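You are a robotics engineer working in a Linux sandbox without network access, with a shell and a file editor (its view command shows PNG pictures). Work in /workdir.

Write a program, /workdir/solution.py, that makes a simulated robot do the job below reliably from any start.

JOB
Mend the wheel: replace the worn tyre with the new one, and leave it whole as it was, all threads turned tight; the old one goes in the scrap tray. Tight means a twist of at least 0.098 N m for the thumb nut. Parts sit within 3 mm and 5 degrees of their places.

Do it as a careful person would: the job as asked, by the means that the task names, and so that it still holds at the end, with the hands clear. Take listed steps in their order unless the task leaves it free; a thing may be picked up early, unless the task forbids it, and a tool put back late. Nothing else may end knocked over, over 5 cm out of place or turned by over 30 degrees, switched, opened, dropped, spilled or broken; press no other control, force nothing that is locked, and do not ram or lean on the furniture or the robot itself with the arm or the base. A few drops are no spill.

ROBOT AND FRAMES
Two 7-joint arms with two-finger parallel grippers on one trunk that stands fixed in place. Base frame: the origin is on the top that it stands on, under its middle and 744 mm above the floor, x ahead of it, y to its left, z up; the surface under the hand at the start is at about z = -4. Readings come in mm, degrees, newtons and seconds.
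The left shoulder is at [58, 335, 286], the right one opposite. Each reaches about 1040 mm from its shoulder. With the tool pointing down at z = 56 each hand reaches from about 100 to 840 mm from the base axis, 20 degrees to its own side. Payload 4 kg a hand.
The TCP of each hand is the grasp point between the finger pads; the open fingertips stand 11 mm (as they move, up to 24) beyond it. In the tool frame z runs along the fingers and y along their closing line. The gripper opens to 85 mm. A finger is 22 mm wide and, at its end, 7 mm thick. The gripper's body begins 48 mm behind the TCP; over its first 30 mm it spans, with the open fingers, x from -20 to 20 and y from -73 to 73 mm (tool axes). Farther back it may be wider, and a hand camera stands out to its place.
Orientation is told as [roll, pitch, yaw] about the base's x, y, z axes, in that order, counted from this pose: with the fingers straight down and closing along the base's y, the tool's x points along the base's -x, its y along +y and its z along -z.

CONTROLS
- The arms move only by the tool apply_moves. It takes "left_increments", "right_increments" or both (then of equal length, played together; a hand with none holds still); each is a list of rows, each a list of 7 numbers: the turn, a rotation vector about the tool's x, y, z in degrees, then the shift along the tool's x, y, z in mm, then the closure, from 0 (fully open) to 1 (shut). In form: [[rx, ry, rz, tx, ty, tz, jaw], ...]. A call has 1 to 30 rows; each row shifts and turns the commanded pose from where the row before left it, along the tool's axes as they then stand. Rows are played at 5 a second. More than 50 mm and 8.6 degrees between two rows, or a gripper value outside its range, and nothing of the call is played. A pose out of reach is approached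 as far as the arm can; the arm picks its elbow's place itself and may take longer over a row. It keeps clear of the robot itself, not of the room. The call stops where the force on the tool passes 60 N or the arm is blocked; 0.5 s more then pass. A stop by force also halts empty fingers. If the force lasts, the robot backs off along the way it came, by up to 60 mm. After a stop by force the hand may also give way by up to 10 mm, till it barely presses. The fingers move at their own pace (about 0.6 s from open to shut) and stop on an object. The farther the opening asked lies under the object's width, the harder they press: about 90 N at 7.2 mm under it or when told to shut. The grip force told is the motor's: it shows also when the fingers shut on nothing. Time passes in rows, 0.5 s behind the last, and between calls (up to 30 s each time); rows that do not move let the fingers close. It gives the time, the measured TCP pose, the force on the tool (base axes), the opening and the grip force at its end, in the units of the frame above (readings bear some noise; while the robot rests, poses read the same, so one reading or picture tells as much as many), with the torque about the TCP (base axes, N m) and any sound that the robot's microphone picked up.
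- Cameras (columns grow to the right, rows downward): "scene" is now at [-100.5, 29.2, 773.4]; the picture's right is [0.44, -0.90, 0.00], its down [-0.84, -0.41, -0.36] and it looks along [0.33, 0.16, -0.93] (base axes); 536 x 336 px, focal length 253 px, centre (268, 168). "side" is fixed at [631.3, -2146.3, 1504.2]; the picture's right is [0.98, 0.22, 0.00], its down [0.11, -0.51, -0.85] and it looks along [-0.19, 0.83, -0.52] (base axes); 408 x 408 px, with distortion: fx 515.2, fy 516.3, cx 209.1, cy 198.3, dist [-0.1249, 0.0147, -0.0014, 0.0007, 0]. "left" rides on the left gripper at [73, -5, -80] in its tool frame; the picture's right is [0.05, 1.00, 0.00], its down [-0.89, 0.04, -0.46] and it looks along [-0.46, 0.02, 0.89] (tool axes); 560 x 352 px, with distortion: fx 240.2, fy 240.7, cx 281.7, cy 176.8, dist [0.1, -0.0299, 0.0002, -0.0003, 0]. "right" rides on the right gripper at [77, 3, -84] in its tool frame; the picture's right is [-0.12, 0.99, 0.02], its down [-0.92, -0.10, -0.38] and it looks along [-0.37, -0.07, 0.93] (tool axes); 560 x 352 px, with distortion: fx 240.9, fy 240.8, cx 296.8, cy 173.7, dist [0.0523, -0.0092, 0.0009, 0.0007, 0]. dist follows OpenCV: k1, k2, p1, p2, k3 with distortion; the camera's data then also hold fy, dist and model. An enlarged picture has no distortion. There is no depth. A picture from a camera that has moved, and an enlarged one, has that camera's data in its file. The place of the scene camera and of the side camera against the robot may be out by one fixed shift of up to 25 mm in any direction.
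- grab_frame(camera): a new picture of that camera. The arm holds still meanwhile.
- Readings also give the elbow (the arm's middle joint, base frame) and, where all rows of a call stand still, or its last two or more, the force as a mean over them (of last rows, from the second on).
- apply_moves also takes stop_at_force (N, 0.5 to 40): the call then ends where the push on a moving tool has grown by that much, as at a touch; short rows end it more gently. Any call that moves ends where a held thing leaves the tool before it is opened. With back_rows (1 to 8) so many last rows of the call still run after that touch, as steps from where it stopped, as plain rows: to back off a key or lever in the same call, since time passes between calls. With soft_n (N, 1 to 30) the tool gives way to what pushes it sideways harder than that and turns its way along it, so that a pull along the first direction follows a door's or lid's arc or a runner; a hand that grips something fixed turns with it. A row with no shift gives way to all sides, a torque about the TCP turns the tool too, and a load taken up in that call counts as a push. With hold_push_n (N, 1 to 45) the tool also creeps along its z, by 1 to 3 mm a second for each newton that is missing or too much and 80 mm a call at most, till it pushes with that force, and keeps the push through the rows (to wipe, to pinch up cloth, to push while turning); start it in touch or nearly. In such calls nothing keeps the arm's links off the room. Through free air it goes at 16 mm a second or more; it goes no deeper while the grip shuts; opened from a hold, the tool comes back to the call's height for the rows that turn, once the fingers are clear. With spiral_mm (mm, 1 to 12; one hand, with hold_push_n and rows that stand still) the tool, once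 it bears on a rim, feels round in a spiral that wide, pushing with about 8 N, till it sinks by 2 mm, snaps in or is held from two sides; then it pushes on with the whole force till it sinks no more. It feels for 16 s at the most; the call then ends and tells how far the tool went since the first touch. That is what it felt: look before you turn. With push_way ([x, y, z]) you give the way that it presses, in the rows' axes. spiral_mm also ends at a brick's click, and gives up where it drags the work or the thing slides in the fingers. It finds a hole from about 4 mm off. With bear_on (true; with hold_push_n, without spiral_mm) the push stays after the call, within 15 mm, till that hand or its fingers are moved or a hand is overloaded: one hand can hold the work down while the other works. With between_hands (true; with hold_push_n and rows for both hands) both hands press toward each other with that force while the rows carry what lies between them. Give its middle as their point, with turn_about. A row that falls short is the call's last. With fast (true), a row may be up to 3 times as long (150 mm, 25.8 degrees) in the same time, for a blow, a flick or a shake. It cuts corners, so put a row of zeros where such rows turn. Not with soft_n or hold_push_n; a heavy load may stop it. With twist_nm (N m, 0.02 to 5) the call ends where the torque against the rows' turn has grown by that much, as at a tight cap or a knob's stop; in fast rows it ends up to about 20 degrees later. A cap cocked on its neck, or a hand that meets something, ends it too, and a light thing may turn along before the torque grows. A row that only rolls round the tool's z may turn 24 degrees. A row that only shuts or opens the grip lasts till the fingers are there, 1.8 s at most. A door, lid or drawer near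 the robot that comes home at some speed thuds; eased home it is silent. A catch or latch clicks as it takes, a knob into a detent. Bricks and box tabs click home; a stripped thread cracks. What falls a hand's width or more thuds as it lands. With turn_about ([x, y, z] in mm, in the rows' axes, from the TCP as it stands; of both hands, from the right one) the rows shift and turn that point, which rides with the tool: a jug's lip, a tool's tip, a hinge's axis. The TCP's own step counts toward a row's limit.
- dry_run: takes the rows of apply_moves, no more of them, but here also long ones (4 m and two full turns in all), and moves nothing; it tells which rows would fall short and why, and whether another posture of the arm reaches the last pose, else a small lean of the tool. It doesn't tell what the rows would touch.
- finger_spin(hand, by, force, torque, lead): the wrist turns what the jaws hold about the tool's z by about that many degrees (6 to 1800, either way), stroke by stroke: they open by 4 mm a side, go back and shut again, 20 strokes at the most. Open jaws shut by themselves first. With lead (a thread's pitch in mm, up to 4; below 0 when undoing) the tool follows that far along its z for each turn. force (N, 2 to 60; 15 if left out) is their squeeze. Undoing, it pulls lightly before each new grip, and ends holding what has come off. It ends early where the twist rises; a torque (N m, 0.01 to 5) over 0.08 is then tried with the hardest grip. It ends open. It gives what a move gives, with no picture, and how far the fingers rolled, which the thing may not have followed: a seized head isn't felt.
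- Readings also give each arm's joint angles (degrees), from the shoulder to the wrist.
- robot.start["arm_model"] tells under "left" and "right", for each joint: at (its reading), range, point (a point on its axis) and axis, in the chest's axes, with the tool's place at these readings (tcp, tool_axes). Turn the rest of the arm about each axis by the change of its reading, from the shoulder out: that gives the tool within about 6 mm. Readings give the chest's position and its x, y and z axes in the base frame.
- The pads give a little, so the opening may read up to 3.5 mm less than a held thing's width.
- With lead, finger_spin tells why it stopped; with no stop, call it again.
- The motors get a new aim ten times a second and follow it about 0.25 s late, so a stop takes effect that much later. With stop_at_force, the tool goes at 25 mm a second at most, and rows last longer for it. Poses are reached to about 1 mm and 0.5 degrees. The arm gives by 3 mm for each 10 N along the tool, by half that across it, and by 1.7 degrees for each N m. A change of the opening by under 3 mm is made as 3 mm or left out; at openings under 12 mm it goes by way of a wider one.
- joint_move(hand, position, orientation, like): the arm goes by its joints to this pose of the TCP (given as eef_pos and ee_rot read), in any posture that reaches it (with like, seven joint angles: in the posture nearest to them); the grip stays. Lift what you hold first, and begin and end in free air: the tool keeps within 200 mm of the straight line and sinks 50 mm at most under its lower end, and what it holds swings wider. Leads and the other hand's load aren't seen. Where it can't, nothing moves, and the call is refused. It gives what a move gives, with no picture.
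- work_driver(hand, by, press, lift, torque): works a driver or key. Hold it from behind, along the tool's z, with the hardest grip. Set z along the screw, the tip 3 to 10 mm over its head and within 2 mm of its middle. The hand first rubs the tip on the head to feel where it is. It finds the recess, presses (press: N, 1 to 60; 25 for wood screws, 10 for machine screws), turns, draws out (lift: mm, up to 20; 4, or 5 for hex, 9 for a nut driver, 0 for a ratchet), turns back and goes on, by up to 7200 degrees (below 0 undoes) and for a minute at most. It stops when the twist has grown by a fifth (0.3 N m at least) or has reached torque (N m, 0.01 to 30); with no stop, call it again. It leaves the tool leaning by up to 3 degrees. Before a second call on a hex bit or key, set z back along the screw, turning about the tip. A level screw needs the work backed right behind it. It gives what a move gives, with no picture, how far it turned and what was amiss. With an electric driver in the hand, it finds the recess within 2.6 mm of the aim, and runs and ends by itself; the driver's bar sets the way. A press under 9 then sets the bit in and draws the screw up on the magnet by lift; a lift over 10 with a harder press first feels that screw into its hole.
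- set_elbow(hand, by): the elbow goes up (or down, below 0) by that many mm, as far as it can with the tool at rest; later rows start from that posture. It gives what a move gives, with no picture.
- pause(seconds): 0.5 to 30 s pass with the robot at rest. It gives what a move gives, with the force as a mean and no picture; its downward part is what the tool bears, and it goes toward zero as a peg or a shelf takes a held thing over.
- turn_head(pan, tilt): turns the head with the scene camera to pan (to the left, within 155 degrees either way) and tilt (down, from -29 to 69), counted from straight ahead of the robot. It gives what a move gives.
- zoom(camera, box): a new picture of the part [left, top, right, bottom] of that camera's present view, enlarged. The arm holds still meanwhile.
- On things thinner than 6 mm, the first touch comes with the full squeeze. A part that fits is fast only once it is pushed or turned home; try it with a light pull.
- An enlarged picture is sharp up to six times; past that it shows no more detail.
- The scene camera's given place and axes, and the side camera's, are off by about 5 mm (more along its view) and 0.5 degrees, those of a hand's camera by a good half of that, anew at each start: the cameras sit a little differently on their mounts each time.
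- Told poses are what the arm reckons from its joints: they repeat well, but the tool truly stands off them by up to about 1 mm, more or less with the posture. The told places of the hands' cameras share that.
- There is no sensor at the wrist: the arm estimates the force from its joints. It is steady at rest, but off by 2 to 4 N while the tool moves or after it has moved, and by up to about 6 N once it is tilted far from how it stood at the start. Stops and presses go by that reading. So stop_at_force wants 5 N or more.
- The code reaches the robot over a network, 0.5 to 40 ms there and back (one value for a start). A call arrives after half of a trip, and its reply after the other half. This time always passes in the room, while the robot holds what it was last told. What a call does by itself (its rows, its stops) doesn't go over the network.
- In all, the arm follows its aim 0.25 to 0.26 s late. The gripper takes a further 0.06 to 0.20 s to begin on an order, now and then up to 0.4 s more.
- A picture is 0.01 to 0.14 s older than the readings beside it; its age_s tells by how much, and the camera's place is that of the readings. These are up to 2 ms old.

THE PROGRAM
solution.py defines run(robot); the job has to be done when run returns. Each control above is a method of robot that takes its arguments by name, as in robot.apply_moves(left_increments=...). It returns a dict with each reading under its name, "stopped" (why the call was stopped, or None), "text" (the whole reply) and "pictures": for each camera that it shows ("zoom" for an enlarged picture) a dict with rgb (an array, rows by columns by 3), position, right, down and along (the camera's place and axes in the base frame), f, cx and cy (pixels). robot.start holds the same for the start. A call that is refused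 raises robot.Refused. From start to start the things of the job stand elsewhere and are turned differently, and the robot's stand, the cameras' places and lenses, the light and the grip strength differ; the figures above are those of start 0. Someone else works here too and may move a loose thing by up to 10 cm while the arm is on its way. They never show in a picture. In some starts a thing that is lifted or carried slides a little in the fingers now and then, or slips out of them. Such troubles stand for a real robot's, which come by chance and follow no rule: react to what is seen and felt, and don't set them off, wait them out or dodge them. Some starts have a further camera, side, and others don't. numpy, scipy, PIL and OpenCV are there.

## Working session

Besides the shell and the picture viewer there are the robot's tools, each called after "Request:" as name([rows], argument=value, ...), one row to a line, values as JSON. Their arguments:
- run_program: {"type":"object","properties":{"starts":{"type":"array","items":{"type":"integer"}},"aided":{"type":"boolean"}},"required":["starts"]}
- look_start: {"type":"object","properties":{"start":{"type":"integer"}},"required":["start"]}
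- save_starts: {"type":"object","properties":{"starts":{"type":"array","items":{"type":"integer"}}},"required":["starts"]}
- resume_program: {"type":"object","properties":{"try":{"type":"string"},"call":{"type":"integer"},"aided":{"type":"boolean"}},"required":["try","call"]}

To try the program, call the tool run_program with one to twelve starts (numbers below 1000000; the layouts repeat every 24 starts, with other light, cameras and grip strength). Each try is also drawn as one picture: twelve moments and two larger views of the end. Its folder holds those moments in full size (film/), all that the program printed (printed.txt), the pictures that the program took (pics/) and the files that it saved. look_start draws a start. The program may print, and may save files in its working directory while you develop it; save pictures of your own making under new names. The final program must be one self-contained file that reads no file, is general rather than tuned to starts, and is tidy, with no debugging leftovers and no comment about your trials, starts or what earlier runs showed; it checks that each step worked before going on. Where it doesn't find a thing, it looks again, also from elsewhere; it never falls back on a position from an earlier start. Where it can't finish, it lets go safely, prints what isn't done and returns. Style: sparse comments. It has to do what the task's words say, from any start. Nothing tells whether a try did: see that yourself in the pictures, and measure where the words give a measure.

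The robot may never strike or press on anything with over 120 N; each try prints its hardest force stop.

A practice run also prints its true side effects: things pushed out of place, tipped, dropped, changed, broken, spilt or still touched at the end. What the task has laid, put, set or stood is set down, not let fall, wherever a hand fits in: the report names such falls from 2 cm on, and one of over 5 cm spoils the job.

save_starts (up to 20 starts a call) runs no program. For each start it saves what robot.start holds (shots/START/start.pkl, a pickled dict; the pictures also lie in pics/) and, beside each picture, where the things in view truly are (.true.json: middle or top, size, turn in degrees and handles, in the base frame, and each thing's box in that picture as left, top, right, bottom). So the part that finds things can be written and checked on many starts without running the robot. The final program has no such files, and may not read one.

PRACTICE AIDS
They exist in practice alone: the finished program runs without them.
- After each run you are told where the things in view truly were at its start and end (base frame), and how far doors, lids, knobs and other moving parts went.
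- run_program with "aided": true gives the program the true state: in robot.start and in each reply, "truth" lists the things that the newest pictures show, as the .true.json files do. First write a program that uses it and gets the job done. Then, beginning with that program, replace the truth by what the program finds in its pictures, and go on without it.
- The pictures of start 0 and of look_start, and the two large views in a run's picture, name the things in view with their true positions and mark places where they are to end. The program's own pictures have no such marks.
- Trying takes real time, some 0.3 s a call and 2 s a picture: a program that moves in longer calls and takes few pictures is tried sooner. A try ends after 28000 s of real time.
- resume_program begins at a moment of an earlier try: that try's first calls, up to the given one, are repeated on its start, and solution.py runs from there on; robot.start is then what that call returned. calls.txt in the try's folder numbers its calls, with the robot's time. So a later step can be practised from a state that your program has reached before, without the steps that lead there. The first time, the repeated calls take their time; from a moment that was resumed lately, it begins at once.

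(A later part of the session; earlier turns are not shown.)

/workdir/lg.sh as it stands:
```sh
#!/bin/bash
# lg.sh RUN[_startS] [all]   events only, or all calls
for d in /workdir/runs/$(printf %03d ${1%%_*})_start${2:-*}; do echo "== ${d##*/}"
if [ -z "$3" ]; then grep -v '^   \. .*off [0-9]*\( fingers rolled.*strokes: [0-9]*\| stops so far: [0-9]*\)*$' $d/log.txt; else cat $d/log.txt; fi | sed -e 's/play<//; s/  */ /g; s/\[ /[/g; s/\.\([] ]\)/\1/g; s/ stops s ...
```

```bash
cd /workdir && cat src/60_scene.py
```

```text
class Thing:
    def __init__(self, name, kind, mounted=False):
        self.name, self.kind, self.mounted = name, kind, mounted
        self.shape, self.pose = Shape(kind, USUAL_SCALE), None
        self.grip = 55.0 if kind == "cap" else 36.0
        self.last_yaw, self.fallen, self.misses = None, False, []

    def body(self, margin=0.0):
        if self.kind == "tray":
            half = TRAY_HALF * self.shape.scale + margin
            corners = [(x, y, z) for x in (-half, half) for y in (-half, half) for z in (0, self.shape.height)]
            return Block(self.pose.place(np.array(corners)), [*heading(yaw_of(self.pose.axes) + np.arange(8) * 45.0), UP])
        return Drum(self.pose.at, self.shape.radius + margin, self.pose.at[2] + self.shape.height)


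class Scene:
    """What is known of the bench and the things on it, and how the arms get about there."""

    def __init__(self, robot):
        self.robot = robot
        self.arms = [Arm(robot, side) for side in SHOULDERS]
        self.resting = set()
        self.cap, self.nut = Thing("axle cap", "cap", True), Thing("thumb nut", "nut", True)
        self.spacer, self.rim = Thing("spacer", "spacer", True), Thing("outer rim", "rim", True)
        self.worn, self.new = Thing("worn tyre", "tyre", True), Thing("new tyre", "tyre")
        self.tray = Thing("scrap tray", "tray")
        self.things = [self.cap, self.nut, self.spacer, self.rim, self.worn, self.new, self.tray]
        self.hub = self.bench = self.wall = self.wheel_view = None
        self.scale, self.dots = USUAL_SCALE, None
        self.head_error = np.zeros(3)
        self.overviews, self.fixtures = [], []

    def on_axle(self, height):
        return self.hub + height * self.scale * UP

    def loose(self, but=()):
        return [thing for thing in self.things if thing.pose is not None and not thing.mounted and thing not in but
                and all(arm.load is not thing.shape for arm in self.arms)]

    def wheel_bodies(self, margin=0.0):
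        top = 90 if self.cap.mounted else AXLE_TIP
        return [Drum(self.hub, radius * self.scale + margin, self.on_axle(height)[2]) for radius, height in ((77, 30), (27, top))]

    def solids(self, but):
        """The exact bulk of the axle, the inner rim and every part but one."""
        solids = [Drum(self.hub, 3.5, self.on_axle(AXLE_TIP)[2]), Drum(self.hub, 48.2 * self.scale, self.on_axle(HUB_TOP)[2]),
                  Drum(self.hub, 56.7 * self.scale, self.hub[2])]
        return solids + [Drum(thing.pose.at, outer, thing.pose.at[2] + top, inner)
                         for thing in self.things if thing is not but for inner, outer, _, top in thing.shape.solids]

    def ground(self, but, near, reach):
        """A function for the height of whatever would bear a falling thing near a point."""
        cells = grid(at_height(near, self.bench.z), reach + 100, 2.0)
        heights = self.bench.z + TRAY_FLOOR * (self.tray.body().distance(cells) < 0)
        heights[abs(self.tray.body().distance(cells) + 2) < 2] = self.bench.z + self.tray.shape.height
        for solid in self.solids(but):
            heights = np.where(solid.distance(cells) < 0, np.maximum(heights, solid.top), heights)
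        return lambda points: heights[tuple(np.clip((points - cells[0, 0])[..., :2].T / 2 + 0.5, 0, len(cells) - 1).astype(int))].T

    def space(self, arm, ignore=(), balls=None, wheel=True, other=True):
        bench = self.bench
        tall = MAST + HEAD + [self.wall] + [body for a in self.arms if a is not arm and other for body in a.bodies()]
        ends = [Block([normal * (offset + 150)], [-normal]) for normal, offset in zip(bench.normals[2:], bench.offsets[2:])]
        low = [thing.body() for thing in self.loose(ignore)] + (self.wheel_bodies() if wheel else [])
        return Space(arm.side, arm.balls() if balls is None else balls, tall + COLUMNS + ends + self.fixtures + low, tall)

    def head_view(self, picture=None):
        view = View(picture or self.robot.grab_frame(camera="scene")["pictures"]["scene"])
        view.eye = view.eye + self.head_error
        for body in MAST + COLUMNS + self.arms[0].bodies() + self.arms[1].bodies():
            view.hide(body.corners)
        return view

    def face(self, point):
        self.robot.turn_head(pan=float(np.clip(bearing(point - (-160, 0, 0)), -150, 150)), tilt=67)
        return self.head_view()

    def look_round(self):
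        return [self.face(1000 * heading(pan)) for pan in (-105.0, 105.0, 0.0)]

    def hand_view(self, arm, around=None):
        """A picture from the hand in which the robot and its load are blanked."""
        view = arm.look(around)
        for body in MAST + COLUMNS:
            view.hide(body.corners)
        if arm.load is not None:
            for *centre, radius in load_balls(arm.load, arm.grasp):
                view.hide((centre + 1.3 * radius * BALL) @ view.tool.T + view.tcp)
        return self.bench.tint(view)

    def survey(self):
        """Finds the wheel, the bench and what stands on it with the head."""
        self.overviews = [self.head_view(self.robot.start["pictures"]["scene"])] + self.look_round()
        wheels = [(find_wheel(view), view) for view in self.overviews]
        wheel, view = max(wheels, key=lambda entry: entry[0].support if entry[0] else 0)
        if wheel is None or wheel.support < 0.1:
            raise Stuck("the wheel was not found")
        self.hub = wheel.at
        self.bench = Bench(view, self.hub)
        self.wheel_view = self.head_view(enlarge(self.robot, "scene", self.face(self.hub), self.on_axle(30) + 95 * BALL))
        self.chart()

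    def chart(self):
        """Maps the bench from the overviews."""
        self.bench.trace([self.bench.tint(view) for view in self.overviews])
        for view in self.overviews:
            self.bench.tint(view)
        self.fixtures = []
        for thing in (self.new, self.tray):
            if not thing.mounted and (thing.pose is None or not self.spot(thing, self.overviews, thing.pose.at, 40)):
                self.spot(thing, self.overviews, self.hub, 800)
        known = self.wheel_bodies(15) + [thing.body(15) for thing in self.loose()]
        blocks, self.wall = self.bench.fixtures(self.overviews, known)
        self.fixtures = blocks[:1] + [block for block in blocks[1:] if all(
            length((block.corners.mean(0) - thing.pose.at)[:2]) > thing.shape.radius + 100 for thing in self.loose())]
        log("chart", self.hub, self.bench.offsets - self.bench.normals @ self.hub, [b.corners.mean(0)[:2].round() for b in self.fixtures])  # dev

    def plausible(self, thing, pose):
        if self.bench.margin(pose.at) < 0.4 * thing.shape.radius:
            return False
        rivals = [other.body() for other in self.loose([thing]) if other.kind == thing.kind]
        return all(body.distance(pose.at + UP) > 0.4 * thing.shape.radius - 10
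                   for body in rivals + MAST + COLUMNS + [Drum(self.hub, 45, 60)] + self.fixtures[:1])

    def spot(self, thing, views, near, reach):
        """Looks for a thing on the bench in pictures; tells whether it was there."""
        near = at_height(near, self.bench.z)
        poses = [pose for view in views for pose in find(view, thing.shape, near, reach) if self.plausible(thing, pose)]
        if poses:
            pose = max(poses, key=lambda pose: pose.support)
            keeps_turn = thing.pose is not None and thing is not self.tray
            thing.pose = Pose(at_height(pose.at, near[2]), thing.pose.axes if keeps_turn else pose.axes, pose.support)
        log("spot", thing.name, *([thing.pose.at, thing.pose.support, off(thing)] if poses else ["none"]))  # dev
        return bool(poses)

    def spot_fallen(self, thing, arm, near, reach):
        """Like spot, for a thing that may lie tilted or on top of others, with the hand's camera."""
        shape, ground, view = thing.shape, self.ground(thing, near, 1.5 * reach), self.hand_view(arm)
        others = [other.pose.at for other in self.things if other is not thing and abs(other.shape.radius - shape.radius) < 8]
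        poses = [pose for pose in find_fallen(view, shape, at_height(near, self.bench.z), reach, ground)
                 if self.bench.margin(pose.at) > 0 and all(length(pose.at - at) > min(shape.radius, 18) for at in others)
                 and all(body.distance(pose.at) > 15 - shape.radius for body in self.fixtures)]
        dump("fallen_" + thing.name, view=view, shape=thing.shape.__dict__, seen=poses, near=near, truth=dict(_truth), scene=[(t.name, t.pose.at, t.pose.axes, t.mounted) for t in self.things])  # dev
        best, least = None, 0.5
        for pose in sorted(poses, key=lambda pose: -pose.support)[:4]:
            view = self.hand_view(arm, surroundings(shape, pose, 15))
            seen = lodge(view, shape, pose, ground)
            log("fallen", thing.name, pose.at, pose.support, seen.at, seen.support, off(thing, seen))  # dev
            keep("lodge", view, thing, pose, seen)  # dev
            merit = seen.support - 0.05 * sum(length(seen.at - at) < 15 for at in thing.misses)
            if merit > least:
                best, least = seen, merit
        if best:
            thing.pose = best
            thing.fallen = (best.tilt() > 3 or abs(best.at[2] - self.bench.z) > 2
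                            or any(other.body().distance(best.at + UP) < 0 for other in self.loose([thing])))
        return best is not None

    def make_out(self, thing, arm, near, reach):
        """Looks for a thing from where the hand is; tells whether it was there."""
        if not thing.fallen and self.spot(thing, [self.hand_view(arm)], near, reach):
            return True
        return thing.pose is not None and thing is not self.tray and self.spot_fallen(thing, arm, near, 0.7 * reach)

    def travel(self, arm, tcp, yaw, lean=0.0, ignore=()):
        """Takes the hand to a pose, clear of everything known."""
        for other in self.arms:
            if other is not arm and other not in self.resting:
                self.rest(other)
        self.resting.discard(arm)
        self.drive(arm, tcp, yaw, lean, ignore)

    def drive(self, arm, tcp, yaw, lean, ignore=()):
        for attempt in range(3):
            space = self.space(arm, ignore)
            if arm.load is None and space.gaps(arm.aim, arm.aim_axes)[1:].min() > (10 if attempt else 45):
                arm.repose()
            space.excuse(arm.aim, arm.aim_axes)
            space.excuse(tcp, pointing_down(yaw, lean))
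            heights, begin = (arm.aim[2], tcp[2]), yaw_of(arm.aim_axes)
            hang = (space.balls[:, 3] - space.balls[:, :3] @ arm.aim_axes[2]).max()
            levels = [max(heights), min(heights)] + [self.bench.z + hang + over for over in (80, 145, 220, 325)]
            levels = sorted((z for z in levels if z >= max(min(heights), self.bench.z + hang + 15)),
                            key=lambda z: round(abs(z - heights[0]) + abs(z - heights[1])))
            route = space.route((*arm.aim, begin, round(arm.lean())), (*tcp, yaw, lean), levels)
            log("route", arm.side, *(route[1:].round() if route is not None else ["none", tcp, yaw, lean]))  # dev
            if route is None:
                break
            for before, state in zip(route, route[1:]):
                if not arm.sweep(state[:3], *state[3:], before[3]):
                    break
                arm.raise_elbow()
            else:
                return
        raise Missed(f"the {arm.side} arm found no way to its work")

    def unfold(self, arm):
        """Gets a hand from wherever it starts into the open, with its wrist well inside its range."""
        tcp = at_height(arm.aim, max(arm.aim[2], self.bench.z + 345))
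        arm.move(tcp - self.wall.normals[0] * min(self.wall.distance(tcp) - 135, 0))
        begin = yaw_of(arm.aim_axes)
        surplus = arm.joints[6] - np.clip(arm.joints[6], -90, 90)
        if abs(arm.joints[2]) > 40 or abs(posture(arm.side, arm.tcp, arm.axes)[0][6]) > 150:
            arm.sweep(arm.aim, begin + 1.3 * surplus * np.sign(SHOULDERS[arm.side][1]), 0, begin)
            arm.raise_elbow()
            arm.repose()

    def rest(self, arm):
        """Parks a hand high over its own end of the bench."""
        shoulder = SHOULDERS[arm.side]
        states = np.array([(*(shoulder + radius * heading(swing))[:2], swing + 180 + roll)
                           for swing in np.arange(-150.0, 151, 10) for radius in (380, 420) for roll in (-90, -45, 0, 45, 90)])
        z = self.bench.z + 345
        places = np.column_stack([states[:, :2], np.full(len(states), z)])
        merit = (3 * np.minimum(self.space(arm).room(places, pointing_down(states[:, 2])), 28)
                 + 0.25 * np.minimum(places[:, 1] * np.sign(shoulder[1]), 680)
                 + 0.3 * np.minimum(self.bench.margin(places), 100) - 0.03 * length(places - arm.aim)
                 - 0.1 * abs(wrap(states[:, 2] + 180 - bearing(places - shoulder))))
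        for best in np.argsort(-merit)[:24:6]:
            with suppress(Stuck):
                self.drive(arm, places[best], states[best, 2], 0.0)
                self.resting.add(arm)
                return
        raise Stuck(f"the {arm.side} arm found no place to wait")

    def viewpoint(self, arm, point, height, unlike=(), leans=(0.0, -20.0)):
        """A tool pose (TCP, yaw, lean) from which the hand's camera sees a point well, or None."""
        places = np.repeat(grid(point + height * UP, 150, 25).reshape(-1, 3), 24, 0)
        yaws = np.resize(yaw_of(arm.aim_axes) + np.arange(-180.0, 180, 15), len(places))
        space = self.space(arm, other=False)
        for lean in leans:
            axes = pointing_down(yaws, lean)
            eyes = places + axes @ arm.mount.at
            rays = (point - eyes) / length(point - eyes)[:, None]
            askew = np.degrees(np.arccos(np.sum(rays * (axes @ [-0.31, 0, 0.95]), 1)))
            sight = point + (eyes - point)[:, None] * np.linspace(0.2, 0.9, 5)[:, None]
            room = space.room(places, axes)
            cost = askew + 0.06 * abs(yaws - yaw_of(arm.aim_axes)) - 0.5 * np.minimum(room, 30)
            cost += sum(0.5 * np.maximum(110 - abs(wrap(yaws - yaw)), 0) for yaw in unlike)
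            usable = (room > 12) & (askew < 24) & (np.min([body.distance(sight).min(1) for body in MAST + COLUMNS], 0) > 5)
            if usable.any():
                best = np.argmin(np.where(usable, cost, np.inf))
                return places[best], yaws[best], lean
        return None

    def visit(self, arm, point, height, **options):
        """Goes to look at a point; tells whether the arm could."""
        pose = self.viewpoint(arm, point, height, **options)
        if pose is not None:
            self.travel(arm, *pose)
        return pose is not None

    def search(self, thing):
        """Looks for a thing all over the bench, first with the head and then with the hands."""
        if self.spot(thing, [self.bench.tint(view) for view in self.look_round()], self.hub, 800):
            return
        last = self.hub if thing.pose is None else thing.pose.at
        points = grid(at_height(last, self.bench.z), 880, 220).reshape(-1, 3)
        points = points[self.bench.margin(points) > 0]
        for arm in sorted(self.arms, key=lambda arm: length(SHOULDERS[arm.side] - last)):
            covered = np.zeros(len(points), bool)
            for k in np.argsort(length(points - last)):
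                covered[k] = self.visit(arm, points[k], 220)
                if covered[k] and self.make_out(thing, arm, points[k], 260):
                    return
            points = points[~covered]
        raise Stuck(f"the {thing.name} was not found")

    def measure_wheel(self, arm):
        """Finds the wheel's place and size, and how the hand's camera sits, from several sides."""
        views, poses = [], []
        for height in (190, 125, 150, 110):
            unlike = [yaw_of(view.tool) for view in views[-2:]]
            if not self.visit(arm, self.on_axle(30), height, unlike=unlike, leans=(0.0,)):
                continue
            view = arm.look(self.on_axle(30) + 85 * heading(np.arange(0.0, 360, 30)) if views else None)
            wheel = find_wheel(view)
            if wheel is None or length((wheel.at - self.hub)[:2]) > 60:
                continue
            plain = Shape("wheel", self.scale)
            wheel = fit(view, plain, wheel, freedoms(4, 4, 7))
            dots = dot_phase(view, wheel, plain) if self.dots is None else self.dots
            wheel = fit(view, Shape("wheel", self.scale, dots), wheel, freedoms(3, 3, 5, about_z=3))
            log("wheel", wheel.at, wheel.support, dots, yaw_of(wheel.axes))  # dev
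            if wheel.support > 0.5:
                self.hub, self.dots = wheel.at, dots + yaw_of(wheel.axes)
                views.append(view)
                poses.append(wheel.at)
        if len(views) < 3:
            raise Stuck("the wheel could not be measured")
        self.adjust(arm, views, poses)

    def adjust(self, arm, views, places):
        """Fits the camera's seat and the wheel's place and size to the edges in all views together."""
        shape, edges = Shape("wheel", self.scale, self.dots), []
        for view, place in zip(views, places):
            points, pixels, normals, _ = outline(view, shape, Pose(place))
            offsets, found = nearest_edges(view, pixels, normals, 2.5)
            found &= points[:, 2] < 35
            edges.append((points[found] / self.scale, (pixels + offsets[:, None] * normals)[found], normals[found]))

        def misfit(state):
            arm.mount_error, self.hub, self.scale = state[:6], state[6:9], state[9]
            errors = [state[:6] / [3, 3, 0.3, 0.12, 0.12, 0.12]]
            for view, (points, pixels, normals), twist in zip(views, edges, state[10:]):
                arm.remount(view)
                errors.append(np.sum((view.project(self.hub + self.scale * points @ turn(twist * UP)) - pixels) * normals, 1))
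            return np.hstack(errors)

        state = np.array([*arm.mount_error, *self.hub, self.scale] + [0.0] * len(views))
        state = least_squares(misfit, least_squares(misfit, state).x, loss="soft_l1", f_scale=0.7).x
        log("adjust", state[:9], round(state[9] * 1000), np.median(abs(misfit(state))))  # dev
        if np.median(abs(misfit(state))) > 1.5 or not 0.8 < self.scale < 1.15:
            raise Stuck("the views of the wheel don't agree")

    def settle_sizes(self):
        """Carries the wheel's measures over to its parts, the bench and the head's camera."""
        for thing in self.things:
            thing.shape = Shape(thing.kind, self.scale, self.dots if thing is self.rim else None)
            if thing.mounted:
                thing.pose = Pose(self.on_axle(SEATS[thing.kind]))
        view = self.wheel_view
        wheel = fit(view, Shape("wheel", self.scale, self.dots), find_wheel(view) or Pose(self.bench.middle),
                    freedoms(3, 3, 14, axes=view.axes))
        self.head_error = self.hub - wheel.at
        log("head error", self.head_error, wheel.support)  # dev
        for view in self.overviews[:4]:
            view.eye = view.eye + self.head_error
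        self.bench.lay_out(self.hub, self.on_axle(BENCH)[2])
        self.chart()
```

```bash
cd /workdir && W=170 ./lg.sh 42 2025 | sed -n '/STEP take off the outer rim/,/STEP put the worn/p;/STEP refit the outer rim/,/STEP refit the spacer/p'; cat src/10_base.py src/20_view.py
```

```text
STEP take off the outer rim call 191 real 444
hold outer rim left 0.0 [0 0 51.8] True
route left [-33 -161 136 15 0] [88 -185 136 15 0] [88 -185 136 15 0]
examine outer rim [0.4 0.3 0 ] 0.86 ERR[0 0 -0.3] tilt 0.0/0
route left [232 -164 164 18 0] [238 -269 73 15 0]
grasp outer rim [0.4 0.4 0 ] 0.8 [0.8 0.4 0 ] 0.88 ERR[0 -0.3 1.1] tilt 1.0/1
  210 l 525.0 move<probe [238.7 -270.2 47.1] 15 F [0.4 0.7 -0.9] op 31.6 37.5 @9: TOUCH
  211 l 526.8 move<probe [238.8 -269.7 47.1] 15 F [0.4 0.2 -1.6] op 31.6 37.6 @6: TOUCH
set down outer rim [0.6 -0.2 1.5] True
STEP put the worn tyre in the scrap tray call 214 real 490
STEP refit the outer rim call 280 real 588
route left [105 -128 145 165 0] [213 -269 145 165 0] [213 -269 113 165 0]
spot outer rim [238.6 -269.8 -7.5] 0.87 ERR[0.6 0.2 -0.7] tilt 0.0/0
hold outer rim left 0.0 [0 0 51.8] True
route left [214 -269 112 165 0] [239 -270 112 15 0] [239 -270 63 15 0]
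  286 l 643.2 call<raise_elbow<drive [238.7 -270.1 111.8] 15 F [-0.1 0.1 -0.6] op 52.4 0.0 left OOR: row 1
examine outer rim [0.8 0.6 0 ] 0.94 ERR[1.3 0.8 -0.7] tilt 0.0/0
route left [232 -192 168 -18 0] [88 -186 168 -43 0]
grasp outer rim [-0.8 0.6 -0 ] 0.97 [-0.7 0.6 -0 ] 0.97 ERR[1.1 -0.4 -1.8] tilt 0.7/0
mount outer rim [0.6 -0.3 -0.2]
examine outer rim [-0.1 -0.1 0 ] 0.85 ERR[0.6 -0.4 -0.3] tilt 0.4/0
STEP refit the spacer call 310 real 637
"""Replaces the worn tyre of a rollator wheel.

The cap, nut, spacer and outer rim (with its bush and reflector) are laid on the bench, the
tyres are swapped, and the parts go back on in reverse order. Units: mm, degrees, newtons.
"""
from contextlib import suppress

import cv2
import numpy as np
from scipy import ndimage, sparse
from scipy.optimize import least_squares
from scipy.sparse.csgraph import dijkstra
from scipy.spatial.transform import Rotation

UP = np.array([0.0, 0.0, 1.0])
TOOL_DOWN = np.diag([-1.0, 1.0, -1.0])


class Stuck(Exception):
    """A step that can't be carried out."""


class Missed(Stuck):
    """A step that failed this time and may be tried again."""


class Lost(Missed):
    """The held thing has left the fingers."""


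def turn(vector):
    return Rotation.from_rotvec(vector, degrees=True).as_matrix()


def turn_between(a, b):
    return Rotation.from_matrix(a.T @ b).as_rotvec(degrees=True)


def pointing_down(yaw, lean=0.0):
    """Tool axes for a yaw about the vertical and a lean about the closing line."""
    return turn(np.multiply.outer(yaw, UP)) @ TOOL_DOWN @ turn(np.multiply.outer(lean, [0, 1, 0]))


def yaw_of(axes):
    return np.degrees(np.arctan2(-axes[0, 1], axes[1, 1]))


def wrap(angle):
    return (angle + 180) % 360 - 180


def heading(angle):
    a = np.radians(angle)
    return np.stack([np.cos(a), np.sin(a), np.zeros_like(a)], -1)


def bearing(vector):
    return np.degrees(np.arctan2(vector[..., 1], vector[..., 0]))


def length(vector):
    return np.sqrt(np.sum(np.square(vector), -1))


def at_height(point, z):
    return np.array([point[0], point[1], z], float)


def fingertip(opening):
    """How far the fingertips stand beyond the TCP."""
    return np.sqrt(57.15 ** 2 - (opening / 2 - 5.5) ** 2) - 32.8


class View:
    """A picture with its camera; a hand's picture also knows where the fingers are."""

    def __init__(self, picture):
        self.rgb = np.asarray(picture["rgb"], np.float32)
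        self.eye = np.array(picture["position"], float)
        self.axes = np.column_stack([picture[k] for k in ("right", "down", "along")])
        self.focal = np.array([picture["f"], picture.get("fy", picture["f"])])
        self.middle = np.array([picture["cx"], picture["cy"]]) - 0.5
        self.dist = picture.get("dist")
        self.size = np.array(self.rgb.shape[1::-1])
        self.open = np.ones(self.rgb.shape[:2], np.uint8)
        self.tcp = self.tool = None
        self.blurred = {}

    def project(self, points):
        local = (points - self.eye) @ self.axes
        flat = local[..., :2] / np.maximum(local[..., 2:], 1e-3)
        if self.dist is not None:
            k1, k2, p1, p2, k3 = self.dist
            x, y = np.clip(flat[..., 0], -2, 2), np.clip(flat[..., 1], -2, 2)
            r2 = np.minimum(x * x + y * y, 2.2)
            skew = np.stack([2 * p1 * x * y + p2 * (r2 + 2 * x * x),
                             p1 * (r2 + 2 * y * y) + 2 * p2 * x * y], -1)
            flat = flat * (1 + r2 * (k1 + r2 * (k2 + r2 * k3)))[..., None] + skew
        return np.clip(flat * self.focal + self.middle, -9000, 9000)

    def shows(self, pixels):
        return self.sample(pixels, self.open.astype(np.float32), cv2.BORDER_CONSTANT) > 0.99

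    def sample(self, pixels, image=None, border=cv2.BORDER_REPLICATE):
        image = self.rgb if image is None else image
        flat = np.asarray(pixels, np.float32).reshape(-1, 2)
        padded = np.resize(flat, (len(flat) // 512 + 1, 512, 2))
        values = cv2.remap(image, padded, None, cv2.INTER_LINEAR, borderMode=border)
        return values.reshape(-1, *image.shape[2:])[:len(flat)].reshape(pixels.shape[:-1] + image.shape[2:])

    def tones(self, blur):
        if blur not in self.blurred:
            self.blurred[blur] = np.log(cv2.GaussianBlur(self.rgb, (0, 0), blur) + 60)
        return self.blurred[blur]

    def hide(self, corners):
        """Marks the outline of a convex body as blocked."""
        corners = corners[(corners - self.eye) @ self.axes[:, 2] > 10]
        if len(corners) > 2:
            cv2.fillConvexPoly(self.open, cv2.convexHull(self.project(corners).astype(np.int32)), 0)

    def pixel_size(self, point):
        return max((point - self.eye) @ self.axes[:, 2], 1.0) / self.focal[0]
```

```bash
cd /workdir && cat src/30_shapes.py src/35_finding.py
```

```text
# Per kind: edge circles (radius, height) and solids (inner radius, outer radius, foot, top).
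PROFILES = {
    "cap": ([(10, 0), (10, 11.7), (7, 14.8), (4.3, 0)], [(0, 10, 0, 11.7), (0, 7, 11.7, 14.8)]),
    "nut": ([(17.1, 0.8), (16.2, 10.8), (4.3, 10.7)], [(4.3, 17, 0, 10), (4.3, 16.2, 10, 10.8)]),
    "spacer": ([(13, 0.3), (13, 7.9), (4.3, 7.8)], [(4.3, 13, 0, 7.9)]),
    "rim": ([(56.7, 15), (17.7, 38.8), (4.5, 38.8)], [(0, 56.7, 0, 15), (0, 26, 15, 27), (4.5, 17.7, 27, 38.8)]),
    "tyre": ([(73.6, 24.4), (50.3, 25.6)], [(50.3, 75.8, 5, 20), (50.3, 73.6, 0, 24.4), (50.3, 70, 0, 25.6)]),
    "wheel": ([(56.7, 30), (10, 86.2), (7, 89.3)],
              [(0, 56.7, 0, 30), (0, 26.5, 30, 42), (0, 18.5, 42, 76), (0, 10, 76, 86.2), (0, 7, 86.2, 89.3)]),
}
# The evenly coloured ring that each shows from above: inner radius, outer radius, height.
FACES = {"cap": (0, 10, 8), "nut": (6, 17, 8), "spacer": (6, 13, 6), "rim": (30, 56, 15),
         "tyre": (52, 73, 24), "wheel": (30, 56, 30)}
# Heights over the face of the inner rim that bears the tyre.
SEATS = {"tyre": 0.0, "rim": 15.0, "spacer": 54.0, "nut": 62.7, "cap": 74.4}
BENCH, HUB_TOP, THREAD_START, AXLE_TIP, CAP_TOP = -33.7, 10.7, 69.8, 82.0, 89.3
TRAY_HALF, TRAY_HEIGHT, TRAY_FLOOR = 99.3, 25.0, 4.0
USUAL_SCALE = 0.96


class Shape:
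    """The edges and the bulk of a thing, about the middle of its foot."""

    def __init__(self, kind, scale, dots=None):
        self.kind, self.scale = kind, scale
        points, tangents = [], []
        if kind == "tray":
            self.solids = np.zeros((0, 4))
            self.radius, self.height = TRAY_HALF * scale * 1.36, TRAY_HEIGHT * scale
            self.face = np.array([0, TRAY_HALF, TRAY_HEIGHT / 2]) * scale
            for side in np.arange(4) * 90.0:
                along = heading(side + 90)
                for offset in np.linspace(-80, 80, 24):
                    points.append([heading(side) * TRAY_HALF + along * offset + UP * (TRAY_HEIGHT - 1)])
                    tangents.append([along])
        else:
            rings, solids = PROFILES[kind]
            self.solids = np.array(solids, float) * scale
            self.radius, self.height = self.solids[:, 1].max(), self.solids[:, 3].max()
            self.face = np.array(FACES[kind]) * scale
            circles = [(UP * z, r, int(20 + 10 * np.sqrt(r))) for r, z in rings]
            if dots is not None:
                circles += [(heading(dots + 60.0 * k) * 38.96 + UP * rings[0][1], 7.47, 20) for k in range(6)]
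            for centre, r, count in circles:
                angles = np.arange(count) * 360.0 / count
                points.append(centre + r * heading(angles))
                tangents.append(heading(angles + 90))
        self.points, self.tangents = np.vstack(points) * scale, np.vstack(tangents)

    def hull(self):
        ring = heading(np.arange(0.0, 360, 15 if self.radius > 30 else 45))
        return np.vstack([r * ring + z * UP for _, r, *ends in self.solids for z in ends])

    def unshadowed(self, eye):
        """Which edge points an eye (in the thing's frame) sees past the thing itself."""
        rays = eye - self.points
        rays /= length(rays)[:, None]
        steps = np.geomspace(0.5, 2.5 * max(self.radius, self.height), 40)
        spots = self.points[:, None] + rays[:, None] * steps[:, None]
        r, z = length(spots[..., :2]), spots[..., 2]
        blocked = np.zeros(len(rays), bool)
        for inner, outer, foot, top in self.solids:
            blocked |= ((r > inner + 0.2) & (r < outer - 0.2) & (z > foot) & (z < top - 0.1)).any(1)
        return ~blocked


class Pose:
    """Where a thing is; support is the share of its visible edges that a picture bears out."""

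    def __init__(self, at, axes=None, support=0.0):
        self.at = np.array(at, float)
        self.axes = np.eye(3) if axes is None else axes
        self.support = support

    def moved(self, step):
        return Pose(self.at + step[:3], turn(step[3:]) @ self.axes)

    def place(self, points):
        return points @ self.axes.T + self.at

    def within(self, at, axes):
        return Pose(axes.T @ (self.at - at), axes.T @ self.axes, self.support)

    def carried_by(self, at, axes):
        return Pose(at + axes @ self.at, axes @ self.axes, self.support)

    def tilt(self):
        return np.degrees(np.arccos(np.clip(self.axes[2, 2], -1, 1)))


def surroundings(shape, pose, margin):
    ring = (shape.radius + margin) * heading(np.arange(0.0, 360, 30))
    return pose.place(np.vstack([ring - margin / 2 * UP, ring + min(shape.height, 27) * UP, [(shape.height + margin) * UP]]))


def outline(view, shape, pose):
    """The visible edge points (thing's frame), with their pixels and normals."""
    seen = shape.unshadowed(pose.axes.T @ (view.eye - pose.at))
    pixels = view.project(pose.place(shape.points))
    along = view.project(pose.place(shape.points + 0.1 * shape.tangents)) - pixels
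    normals = along[:, ::-1] * [1, -1] / (length(along)[:, None] + 1e-9)
    keep = seen & view.shows(pixels)
    return shape.points[keep], pixels[keep], normals[keep], seen.sum()


def nearest_edges(view, pixels, normals, reach):
    """Offsets along the normals to the best nearby edge, and whether there is one."""
    offsets = np.arange(-reach - 1, reach + 1.1, 0.5)
    tones = view.sample(pixels[:, None] + offsets[:, None] * normals[:, None], view.tones(0.9))
    slope = length(tones[:, 2:] - tones[:, :-2])
    peak = (slope[:, 1:-1] >= slope[:, :-2]) & (slope[:, 1:-1] >= slope[:, 2:])
    merit = peak * np.sqrt(slope[:, 1:-1]) * np.exp(-0.5 * (offsets[2:-2] / reach) ** 2)
    rows, k = np.arange(len(pixels)), merit.argmax(1) + 1
    a, b, c = slope[rows, k - 1], slope[rows, k], slope[rows, k + 1]
    found = peak[rows, k - 1] & (b > 0.022)
    return offsets[k + 1] + 0.25 * np.clip((a - c) / (a - 2 * b + c - 1e-9), -1, 1), found


def refine(view, shape, pose, freedom, reaches=(5, 3, 2, 1.5)):
    """Fits the pose to the picture's edges; the rows of freedom are the likely ways to be off."""
    state = np.zeros(len(freedom))
    for reach in reaches:
        points, pixels, normals, _ = outline(view, shape, pose.moved(state @ freedom))
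        if len(points) < 12:
            return Pose(pose.at, pose.axes)
        offsets, found = nearest_edges(view, pixels, normals, reach)
        slopes = np.column_stack([
            np.sum((view.project(pose.moved(state @ freedom + 0.01 * row).place(points)) - pixels) * normals, 1)
            for row in freedom]) / 0.01
        step = np.zeros(len(freedom))
        for spread in (reach, reach / 2, reach / 3, reach / 4):
            weights = found / (1 + ((offsets - slopes @ step) / spread) ** 2) ** 2
            step = np.linalg.solve(slopes.T @ (slopes * weights[:, None]) + 2 * np.eye(len(step)),
                                   slopes.T @ (weights * offsets) - 2 * state)
        state = state + step
    pose = pose.moved(state @ freedom)
    points, pixels, normals, total = outline(view, shape, pose)
    if len(points) >= 12:
        offsets, found = nearest_edges(view, pixels, normals, 3)
        close = abs(offsets) < max(1.0, 0.3 / view.pixel_size(pose.at))
        pose.support = np.sum(found & close) / max(len(points), 0.45 * total)
    return pose


def fit(view, shape, pose, freedom, tries=1500):
    """Searches the poses that freedom allows, and refines the most promising ones."""
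    points, pixels, normals, _ = outline(view, shape, pose)
    if len(points) < 12:
        return Pose(pose.at, pose.axes)
    steps = np.random.default_rng(0).normal(size=(tries, len(freedom))) @ freedom
    steps *= np.linspace(0, 1, tries)[:, None] ** 0.5
    spots = np.einsum("nij,kj->nki", turn(steps[:, 3:]), points @ pose.axes.T) + pose.at + steps[:, None, :3]
    pixels, tones = view.project(spots), view.tones(1.5)

    def change(way):
        return length(view.sample(pixels + 2 * way, tones) - view.sample(pixels - 2 * way, tones))

    merit = np.tanh(np.maximum(change(normals) - 1.5 * change(normals[:, ::-1] * [1, -1]), 0) / 0.15).mean(1)
    starts = steps[[0, *np.argsort(-merit)[:5]]]
    return max((refine(view, shape, pose.moved(step), freedom) for step in starts), key=lambda p: p.support)


def sight(view, shape, pose, freedom, tries=1500):
    """A fit that keeps to the given height if it nearly can, as a picture tells distance least well."""
    ray = (pose.at - view.eye) / length(pose.at - view.eye)
    seen = fit(view, shape, pose, np.vstack([freedom, [*(2 * ray), 0, 0, 0]]), tries)
    seen.at = seen.at - ray * np.clip((seen.at[2] - pose.at[2]) / ray[2], -4.5, 4.5)
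    return seen


def freedoms(x, y, z, about_x=0.0, about_y=0.0, about_z=0.0, axes=np.eye(3), lever=np.zeros(3)):
    """Shifts along the axes and turns about them; lever leads from the pivot to the thing."""
    rows = np.diag([x, y, z, about_x, about_y, about_z]).astype(float) @ np.kron(np.eye(2), axes.T)
    rows[:, :3] += np.cross(np.radians(rows[:, 3:]), lever)
    return rows[length(rows) > 0]


def dot_phase(view, pose, shape):
    """The bearing of the rim's six dots."""
    angles = np.arange(0.0, 360, 2)
    face = PROFILES[shape.kind][0][0][1]
    pixels = view.project(pose.place((38.96 * heading(angles) + UP * face) * shape.scale))
    facing = abs(wrap(angles - bearing(pose.axes.T @ (view.eye - pose.at)))) < 120
    keep = view.shows(pixels) & facing
    light = view.sample(pixels)[:, 1]
    return np.degrees(np.angle(np.sum((keep * (np.median(light) - light)) * np.exp(6j * np.radians(angles))))) / 6


def grid(centre, reach, step):
    line = np.arange(-round(reach / step), round(reach / step) + 1) * step
    return centre + np.stack(np.broadcast_arrays(line[:, None], line, 0.0), -1)


def ramp(values, low, high):
    return np.clip((values - low) / (high - low), 0, 1)


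def colours(view, points):
    """Lightness, warmth and redness at the points, and whether the picture shows them."""
    pixels = view.project(points)
    red, green, blue = np.moveaxis(np.log(np.exp(view.sample(pixels, view.tones(0.9))) - 48), -1, 0)
    steep = view.eye[2] - points[..., 2] > 0.45 * length(view.eye - points)
    return np.stack([green, red - blue, red - green], -1), view.shows(pixels) & steep


def paints(view, points):
    """How grey and how red the points look against the bench's wood, and whether they are shown."""
    colour, shown = colours(view, points)
    _, warmth, redness = np.moveaxis(colour - view.wood, -1, 0)
    red = ramp(redness - 0.3 * np.maximum(warmth, 0), 0.08, 0.2)
    return ramp(-warmth / view.wood_warmth, 0.25, 0.6) * (1 - red), red, shown


def share(values, shown, mask, least=0.4):
    """The mean of the values under a mask that slides over them."""
    mask = mask.astype(np.float32) / mask.sum()
    total, seen = (cv2.filter2D(np.float32(v), -1, mask, borderType=cv2.BORDER_CONSTANT) for v in (values * shown, shown))
    return total / np.maximum(seen, least)


def peaks(score, least, spread, count):
    found = np.argwhere((score == ndimage.maximum_filter(score, int(spread))) & (score > least))
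    return sorted(map(tuple, found), key=lambda cell: -score[cell])[:count]


def find_wheel(view):
    """The whole wheel: a white disc between a dark tyre and an orange middle."""
    points = grid(55 * UP, 900, 4)
    colour, shown = colours(view, points)
    blue = colour @ [1, -1, 1]
    r = length(grid(0, 76, 4))
    middle, disc, tyre = (share(blue, shown, (r >= a) & (r < b), 0.01) for a, b in ((0, 22), (30, 52), (58, 70)))
    score = (disc - np.maximum(middle, tyre)) * (share(1, shown, r < 70, 1) > 0.7)
    shape, poses = Shape("wheel", USUAL_SCALE), []
    for cell in peaks(score, 0.12, 25, 3):
        poses.append(fit(view, shape, Pose(points[cell] - 29 * UP), freedoms(3, 3, 0), 200))
        poses[-1].support *= score[cell]
    return max(poses, key=lambda pose: pose.support, default=None)


def patches(view, shape, near, reach):
    """Places near a point with the thing's colour and size, each with its likeness and the share in view."""
    step = max(shape.radius / 16, reach / 500)
    points = grid(near + shape.face[2] * UP, reach + 2 * shape.radius, step)
    grey, red, shown = paints(view, points)
    paint = red if shape.kind in ("cap", "tray") else grey
    r = length(grid(0, 1.9 * shape.radius, step))
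    inner, outer, _ = shape.face
    margin = 0.12 * shape.radius + 5
    around = (r > shape.radius + margin) & (r < shape.radius + 2 * margin) | (r < inner - 20)
    score = share(paint, shown, (r >= inner) & (r < outer)) - 0.8 * share(paint, shown, around, 0.01)
    seen = share(1, shown, r < shape.radius, 1)
    return [(at_height(points[cell], near[2]), score[cell], seen[cell]) for cell in peaks(score, 0.3, 1.5 * shape.radius / step, 4)]


def find(view, shape, near, reach):
    """The poses at which a picture shows such a thing lying level with a given point."""
    slack, poses = 2 + 0.07 * shape.radius, []
    ways = freedoms(slack, slack, 1.5, about_z=12 * (shape.kind == "tray"))
    for at, likeness, seen in patches(view, shape, near, reach):
        pose = max((fit(view, shape, Pose(at, turn(yaw * UP)), ways, 500)
                    for yaw in ((0, 30, 60) if shape.kind == "tray" else (0,))), key=lambda pose: pose.support)
        if pose.support > 0.55:
            poses.append(Pose(pose.at, pose.axes, (pose.support + likeness) / 2 * (0.7 + 0.3 * seen)))
    return poses


def edge_maps(view, spread):
    """For eight directions in the picture, the strength of nearby edges that run that way."""
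    dy, dx = np.gradient(view.tones(1.5), axis=(0, 1))
    doubled = -np.sum((dx + 1j * dy) ** 2, -1)
    strength = np.tanh(np.sqrt(abs(doubled)) / 0.03)
    maps = [np.float32(strength * ramp(np.cos(np.angle(doubled) - k * np.pi / 4), 0.4, 0.9)) for k in range(8)]
    return np.array([cv2.blur(cv2.dilate(m, np.ones((spread, spread))), (spread, spread)) - 0.5 * cv2.blur(np.float32(strength), (21, 21))
                     for m in maps])


def find_fallen(view, shape, near, reach, ground):
    """Poses at any tilt for a thing near a point; ground gives the height of what bears it."""
    rng, large = np.random.default_rng(0), shape.radius > 30
    maps = np.where(view.open, edge_maps(view, 7 if large else 3), 0.15)
    maps = np.pad(maps, ((0, 0), (1, 1), (1, 1)))
    some = slice(None, None, len(shape.points) // 36)
    tilts = {"cap": (0, 0, 90, 90, 90, 90, 180), "tyre": (0,), "rim": (0,)}.get(shape.kind, (0, 0, 90))
    areas = [(near, reach)] * 20 + [(at, 8 + 0.3 * shape.radius) for at, _, _ in patches(view, shape, near, 1.5 * reach)]
    tried = []
    for centre, spread in areas:
        angles = rng.choice(tilts, 4000) + rng.choice((0, 8, 22), 4000) * rng.normal(size=4000)
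        axes = turn(heading(rng.uniform(0, 360, 4000)) * angles[:, None]).transpose(0, 2, 1)
        at = at_height(centre, 0) + heading(rng.uniform(0, 360, (4000, 1))) * spread * rng.random((4000, 1, 1)) ** 0.7
        hull = at + shape.hull() @ axes
        at[:, 0, 2] = (ground(hull) - hull[..., 2]).max(1)
        pixels = view.project(at + shape.points[some] @ axes)
        ways = bearing(view.project(at + (shape.points + shape.tangents)[some] @ axes) - pixels)
        x, y = np.moveaxis(np.clip(pixels + 1.5, 0, view.size + 1).astype(int), -1, 0)
        tried += zip(maps[np.round(ways / 22.5).astype(int) % 8, y, x].mean(1), at[:, 0], axes.transpose(0, 2, 1))
    starts, slack = [], 1.5 + 0.05 * shape.radius
    for _, at, axes in sorted(tried, key=lambda entry: -entry[0])[:1500]:
        if len(starts) < 20 and all(length(at - pose.at) > 4 * slack or axes[:, 2] @ pose.axes[:, 2] < 0.9 for pose in starts):
            starts.append(Pose(at, axes))
    poses = [fit(view, shape, pose, freedoms(slack, slack, slack, 7, 7, axes=pose.axes), 500) for pose in starts]
    return [pose for pose in poses if pose.support > 0.5]


def lodge(view, shape, pose, ground):
    """Fits a fallen thing so that it rests on the ground, and level unless the picture says otherwise."""
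    level = turn(np.degrees(np.cross(pose.axes[:, 2], UP)) * np.sign(pose.axes[2, 2])) @ pose.axes
    fits = [fit(view, shape, pose, freedoms(2, 2, 2, 5, 5, axes=pose.axes))]
    if abs(pose.axes[2, 2]) > 0.9:
        fits.append(fit(view, shape, Pose(pose.at, level), freedoms(2, 2, 2)))
        fits[1].support += 0.08
    seen = max(fits, key=lambda pose: pose.support)
    hull, ray = seen.place(shape.hull()), seen.at - view.eye
    lift = (ground(hull) - hull[:, 2]).max()
    if abs(lift) < 10:
        seen.at = seen.at + ray * lift / ray[2]
    else:
        seen.support -= 0.1
    return seen


class Bench:
    """The bench top as a map: its edges, its bare wood, and what else stands on it."""

    STEP = 6.0

    def __init__(self, view, wheel):
        self.lay_out(wheel, wheel[2] + BENCH * USUAL_SCALE)
        self.inside = self.bare = abs(length(self.cells - wheel) - 150) < 50
        self.warmth = 1.0
        self.tint(view)
        white, shown = colours(view, wheel + 29 * UP + 49 * heading(np.arange(0.0, 360, 5)))
        self.warmth = max(view.wood[1] - np.percentile(white[shown, 1], 30), 0.25)
        self.normals = self.offsets = None

    def lay_out(self, middle, z):
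        self.middle, self.z = middle, z
        self.cells = grid(at_height(middle, z), 1000, self.STEP)

    def tint(self, view):
        """Notes the wood's colour in a picture, as each has a cast of its own."""
        colour, shown = colours(view, self.cells[self.bare])
        if shown.sum() < 30:
            colour, shown = colours(view, self.cells[self.inside])
        colour = colour[shown] if shown.any() else colour
        colour = colour[::len(colour) // 400 + 1]
        alike = length(colour[:, None, 1:] - colour[:, 1:]) < 0.07
        wooden = (colour[:, 1] > 0.15) & (colour[:, 2] < 0.85 * colour[:, 1])
        view.wood = np.median(colour[alike[np.argmax(alike.sum(1) * (0.2 + wooden))]], 0)
        view.wood_warmth = self.warmth
        return view

    def woods(self, view):
        grey, red, shown = paints(view, self.cells)
        return (np.maximum(grey, red) < 0.5) & shown, shown

    def borders(self, view):
        """Where the wood ends in a picture: places, outward bearings and weights."""
        colour, shown = colours(view, self.cells)
        smooth = cv2.GaussianBlur((colour - view.wood) * [1, 2, 4], (0, 0), 1.3)
        wood = ramp(np.hypot(smooth[..., 1] / self.warmth, 3 * (smooth[..., 2] - 0.9 * smooth[..., 1])), 0.75, 0.35)
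        dx, dy = np.gradient(smooth, axis=(0, 1))
        cells = np.argwhere((length(np.hypot(dx, dy)) > 0.015) & ndimage.binary_erosion(shown, iterations=3))
        ways = np.degrees(np.angle(np.sum((dx + 1j * dy)[tuple(cells.T)] ** 2, -1))) / 2
        cells, ways = np.vstack([cells, cells]), np.hstack([ways, ways + 180])
        hop = np.round(2.6 * heading(ways)[:, :2]).astype(int)
        before, beyond = tuple((cells - hop).T), tuple((cells + hop).T)
        weights = wood[before] * (1 - 0.5 * wood[beyond]) * ramp(length(smooth[before] - smooth[beyond]), 0.06, 0.2)
        return np.column_stack([self.cells[tuple(cells.T)] - self.middle, ways, weights])[weights > 0]

    def trace(self, views):
        """Finds the rectangle that the innermost straight borders of the wood form."""
        borders = np.vstack([self.borders(view) for view in views])
        offsets = np.arange(0, 1000, self.STEP)
        feet = np.array([*SHOULDERS.values(), np.zeros(3)]) - self.middle

        def votes(angle):
            alike = borders[abs(wrap(borders[:, 3] - angle)) < 12]
            counts = np.histogram(alike[:, :3] @ heading(angle), np.append(offsets, 1e3) - 3, weights=alike[:, 4])[0]
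            counts = ndimage.gaussian_filter1d(counts, 1) - ndimage.gaussian_filter1d(counts, 6)
            possible = offsets > max((feet @ heading(angle)).max() - 25, 50)
            inner = np.maximum.accumulate(np.append(np.zeros(5), (counts * possible)[:-5]))
            return np.where(possible, counts - 0.8 * inner, -1e6), counts.max()

        def pair(angle, low, high):
            (ahead, a), (behind, b), span = votes(angle), votes(angle + 180), offsets[:, None] + offsets
            total = np.where((span > low) & (span < high), ahead[:, None] + behind, -1e6)
            i, j = np.unravel_index(total.argmax(), total.shape)
            return total[i, j] + a + b, offsets[i], offsets[j]

        fits = [(angle, pair(angle, 690, 790), pair(angle + 90, 1250, 1400)) for angle in np.arange(0.0, 180)]
        angle, across, along = max(fits, key=lambda entry: entry[1][0] + entry[2][0])
        self.normals = heading(angle + np.array([0.0, 180, 90, 270]))
        self.offsets = np.array(across[1:] + along[1:]) + self.normals @ self.middle
        self.inside = self.margin(self.cells) > 0
        self.bare = self.inside & np.any([self.woods(view)[0] for view in views], 0)

    def margin(self, points):
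        return (self.offsets - points @ self.normals.T).min(-1)

    def fixtures(self, views, known):
        """Tall prisms over whatever stands on the bench besides the known bodies, and the wall behind it."""
        wood, other, red = (np.zeros_like(self.inside) for _ in range(3))
        for view in views:
            whole, view.open = view.open, view.open.copy()
            for body in known:
                view.hide(body.corners)
            bare, shown = self.woods(view)
            wood, other, red = wood | bare, other | shown, red | shown & (paints(view, self.cells)[1] > 0.5)
            view.open = whole
        taken = other & ~wood & (self.margin(self.cells) > 25)
        taken = ndimage.binary_closing(taken, iterations=2)
        taken = ndimage.binary_opening(taken, length(grid(0, 5, 1)) < 5) | ndimage.binary_opening(taken & red, iterations=3)
        labels, count = ndimage.label(taken)
        hulls = []
        for label in 1 + np.argsort(-np.bincount(labels.ravel(), minlength=count + 1)[1:]):
            blob = ndimage.binary_dilation(labels == label, iterations=6, mask=other & ~wood & self.inside)
            hull = cv2.approxPolyDP(cv2.convexHull(np.float32(self.cells[blob][:, :2])), 4, True)[:, 0]
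            hulls.append(np.column_stack([hull, np.full(len(hull), self.z)]))
        back = np.argmin((self.offsets - self.normals @ hulls[0].mean(0))[:2]) if hulls else 0
        blocks = [prism(hull, None if k else -self.normals[back]) for k, hull in enumerate(hulls)]
        return blocks, Block([self.normals[back] * (self.offsets[back] - 15)], [-self.normals[back]])


def prism(foot, facing=None):
    """A tall body over an outline; with facing, it leans back from that side as the leaflet does."""
    sides = np.roll(foot, -1, 0) - foot
    normals, top = heading(bearing(sides) - 90), foot + 300 * UP
    slopes = [UP]
    if facing is not None:
        front = normals[np.argmax(length(sides) * (normals @ facing > 0.8))]
        top = top - np.maximum(160 - (foot @ front).max() + foot @ front, 0)[:, None] * front
        slopes.append((300 * front + 160 * UP) / 340)
    return Block(np.vstack([foot, top]), np.vstack([normals, heading(np.arange(0.0, 360, 30)), slopes]))
```

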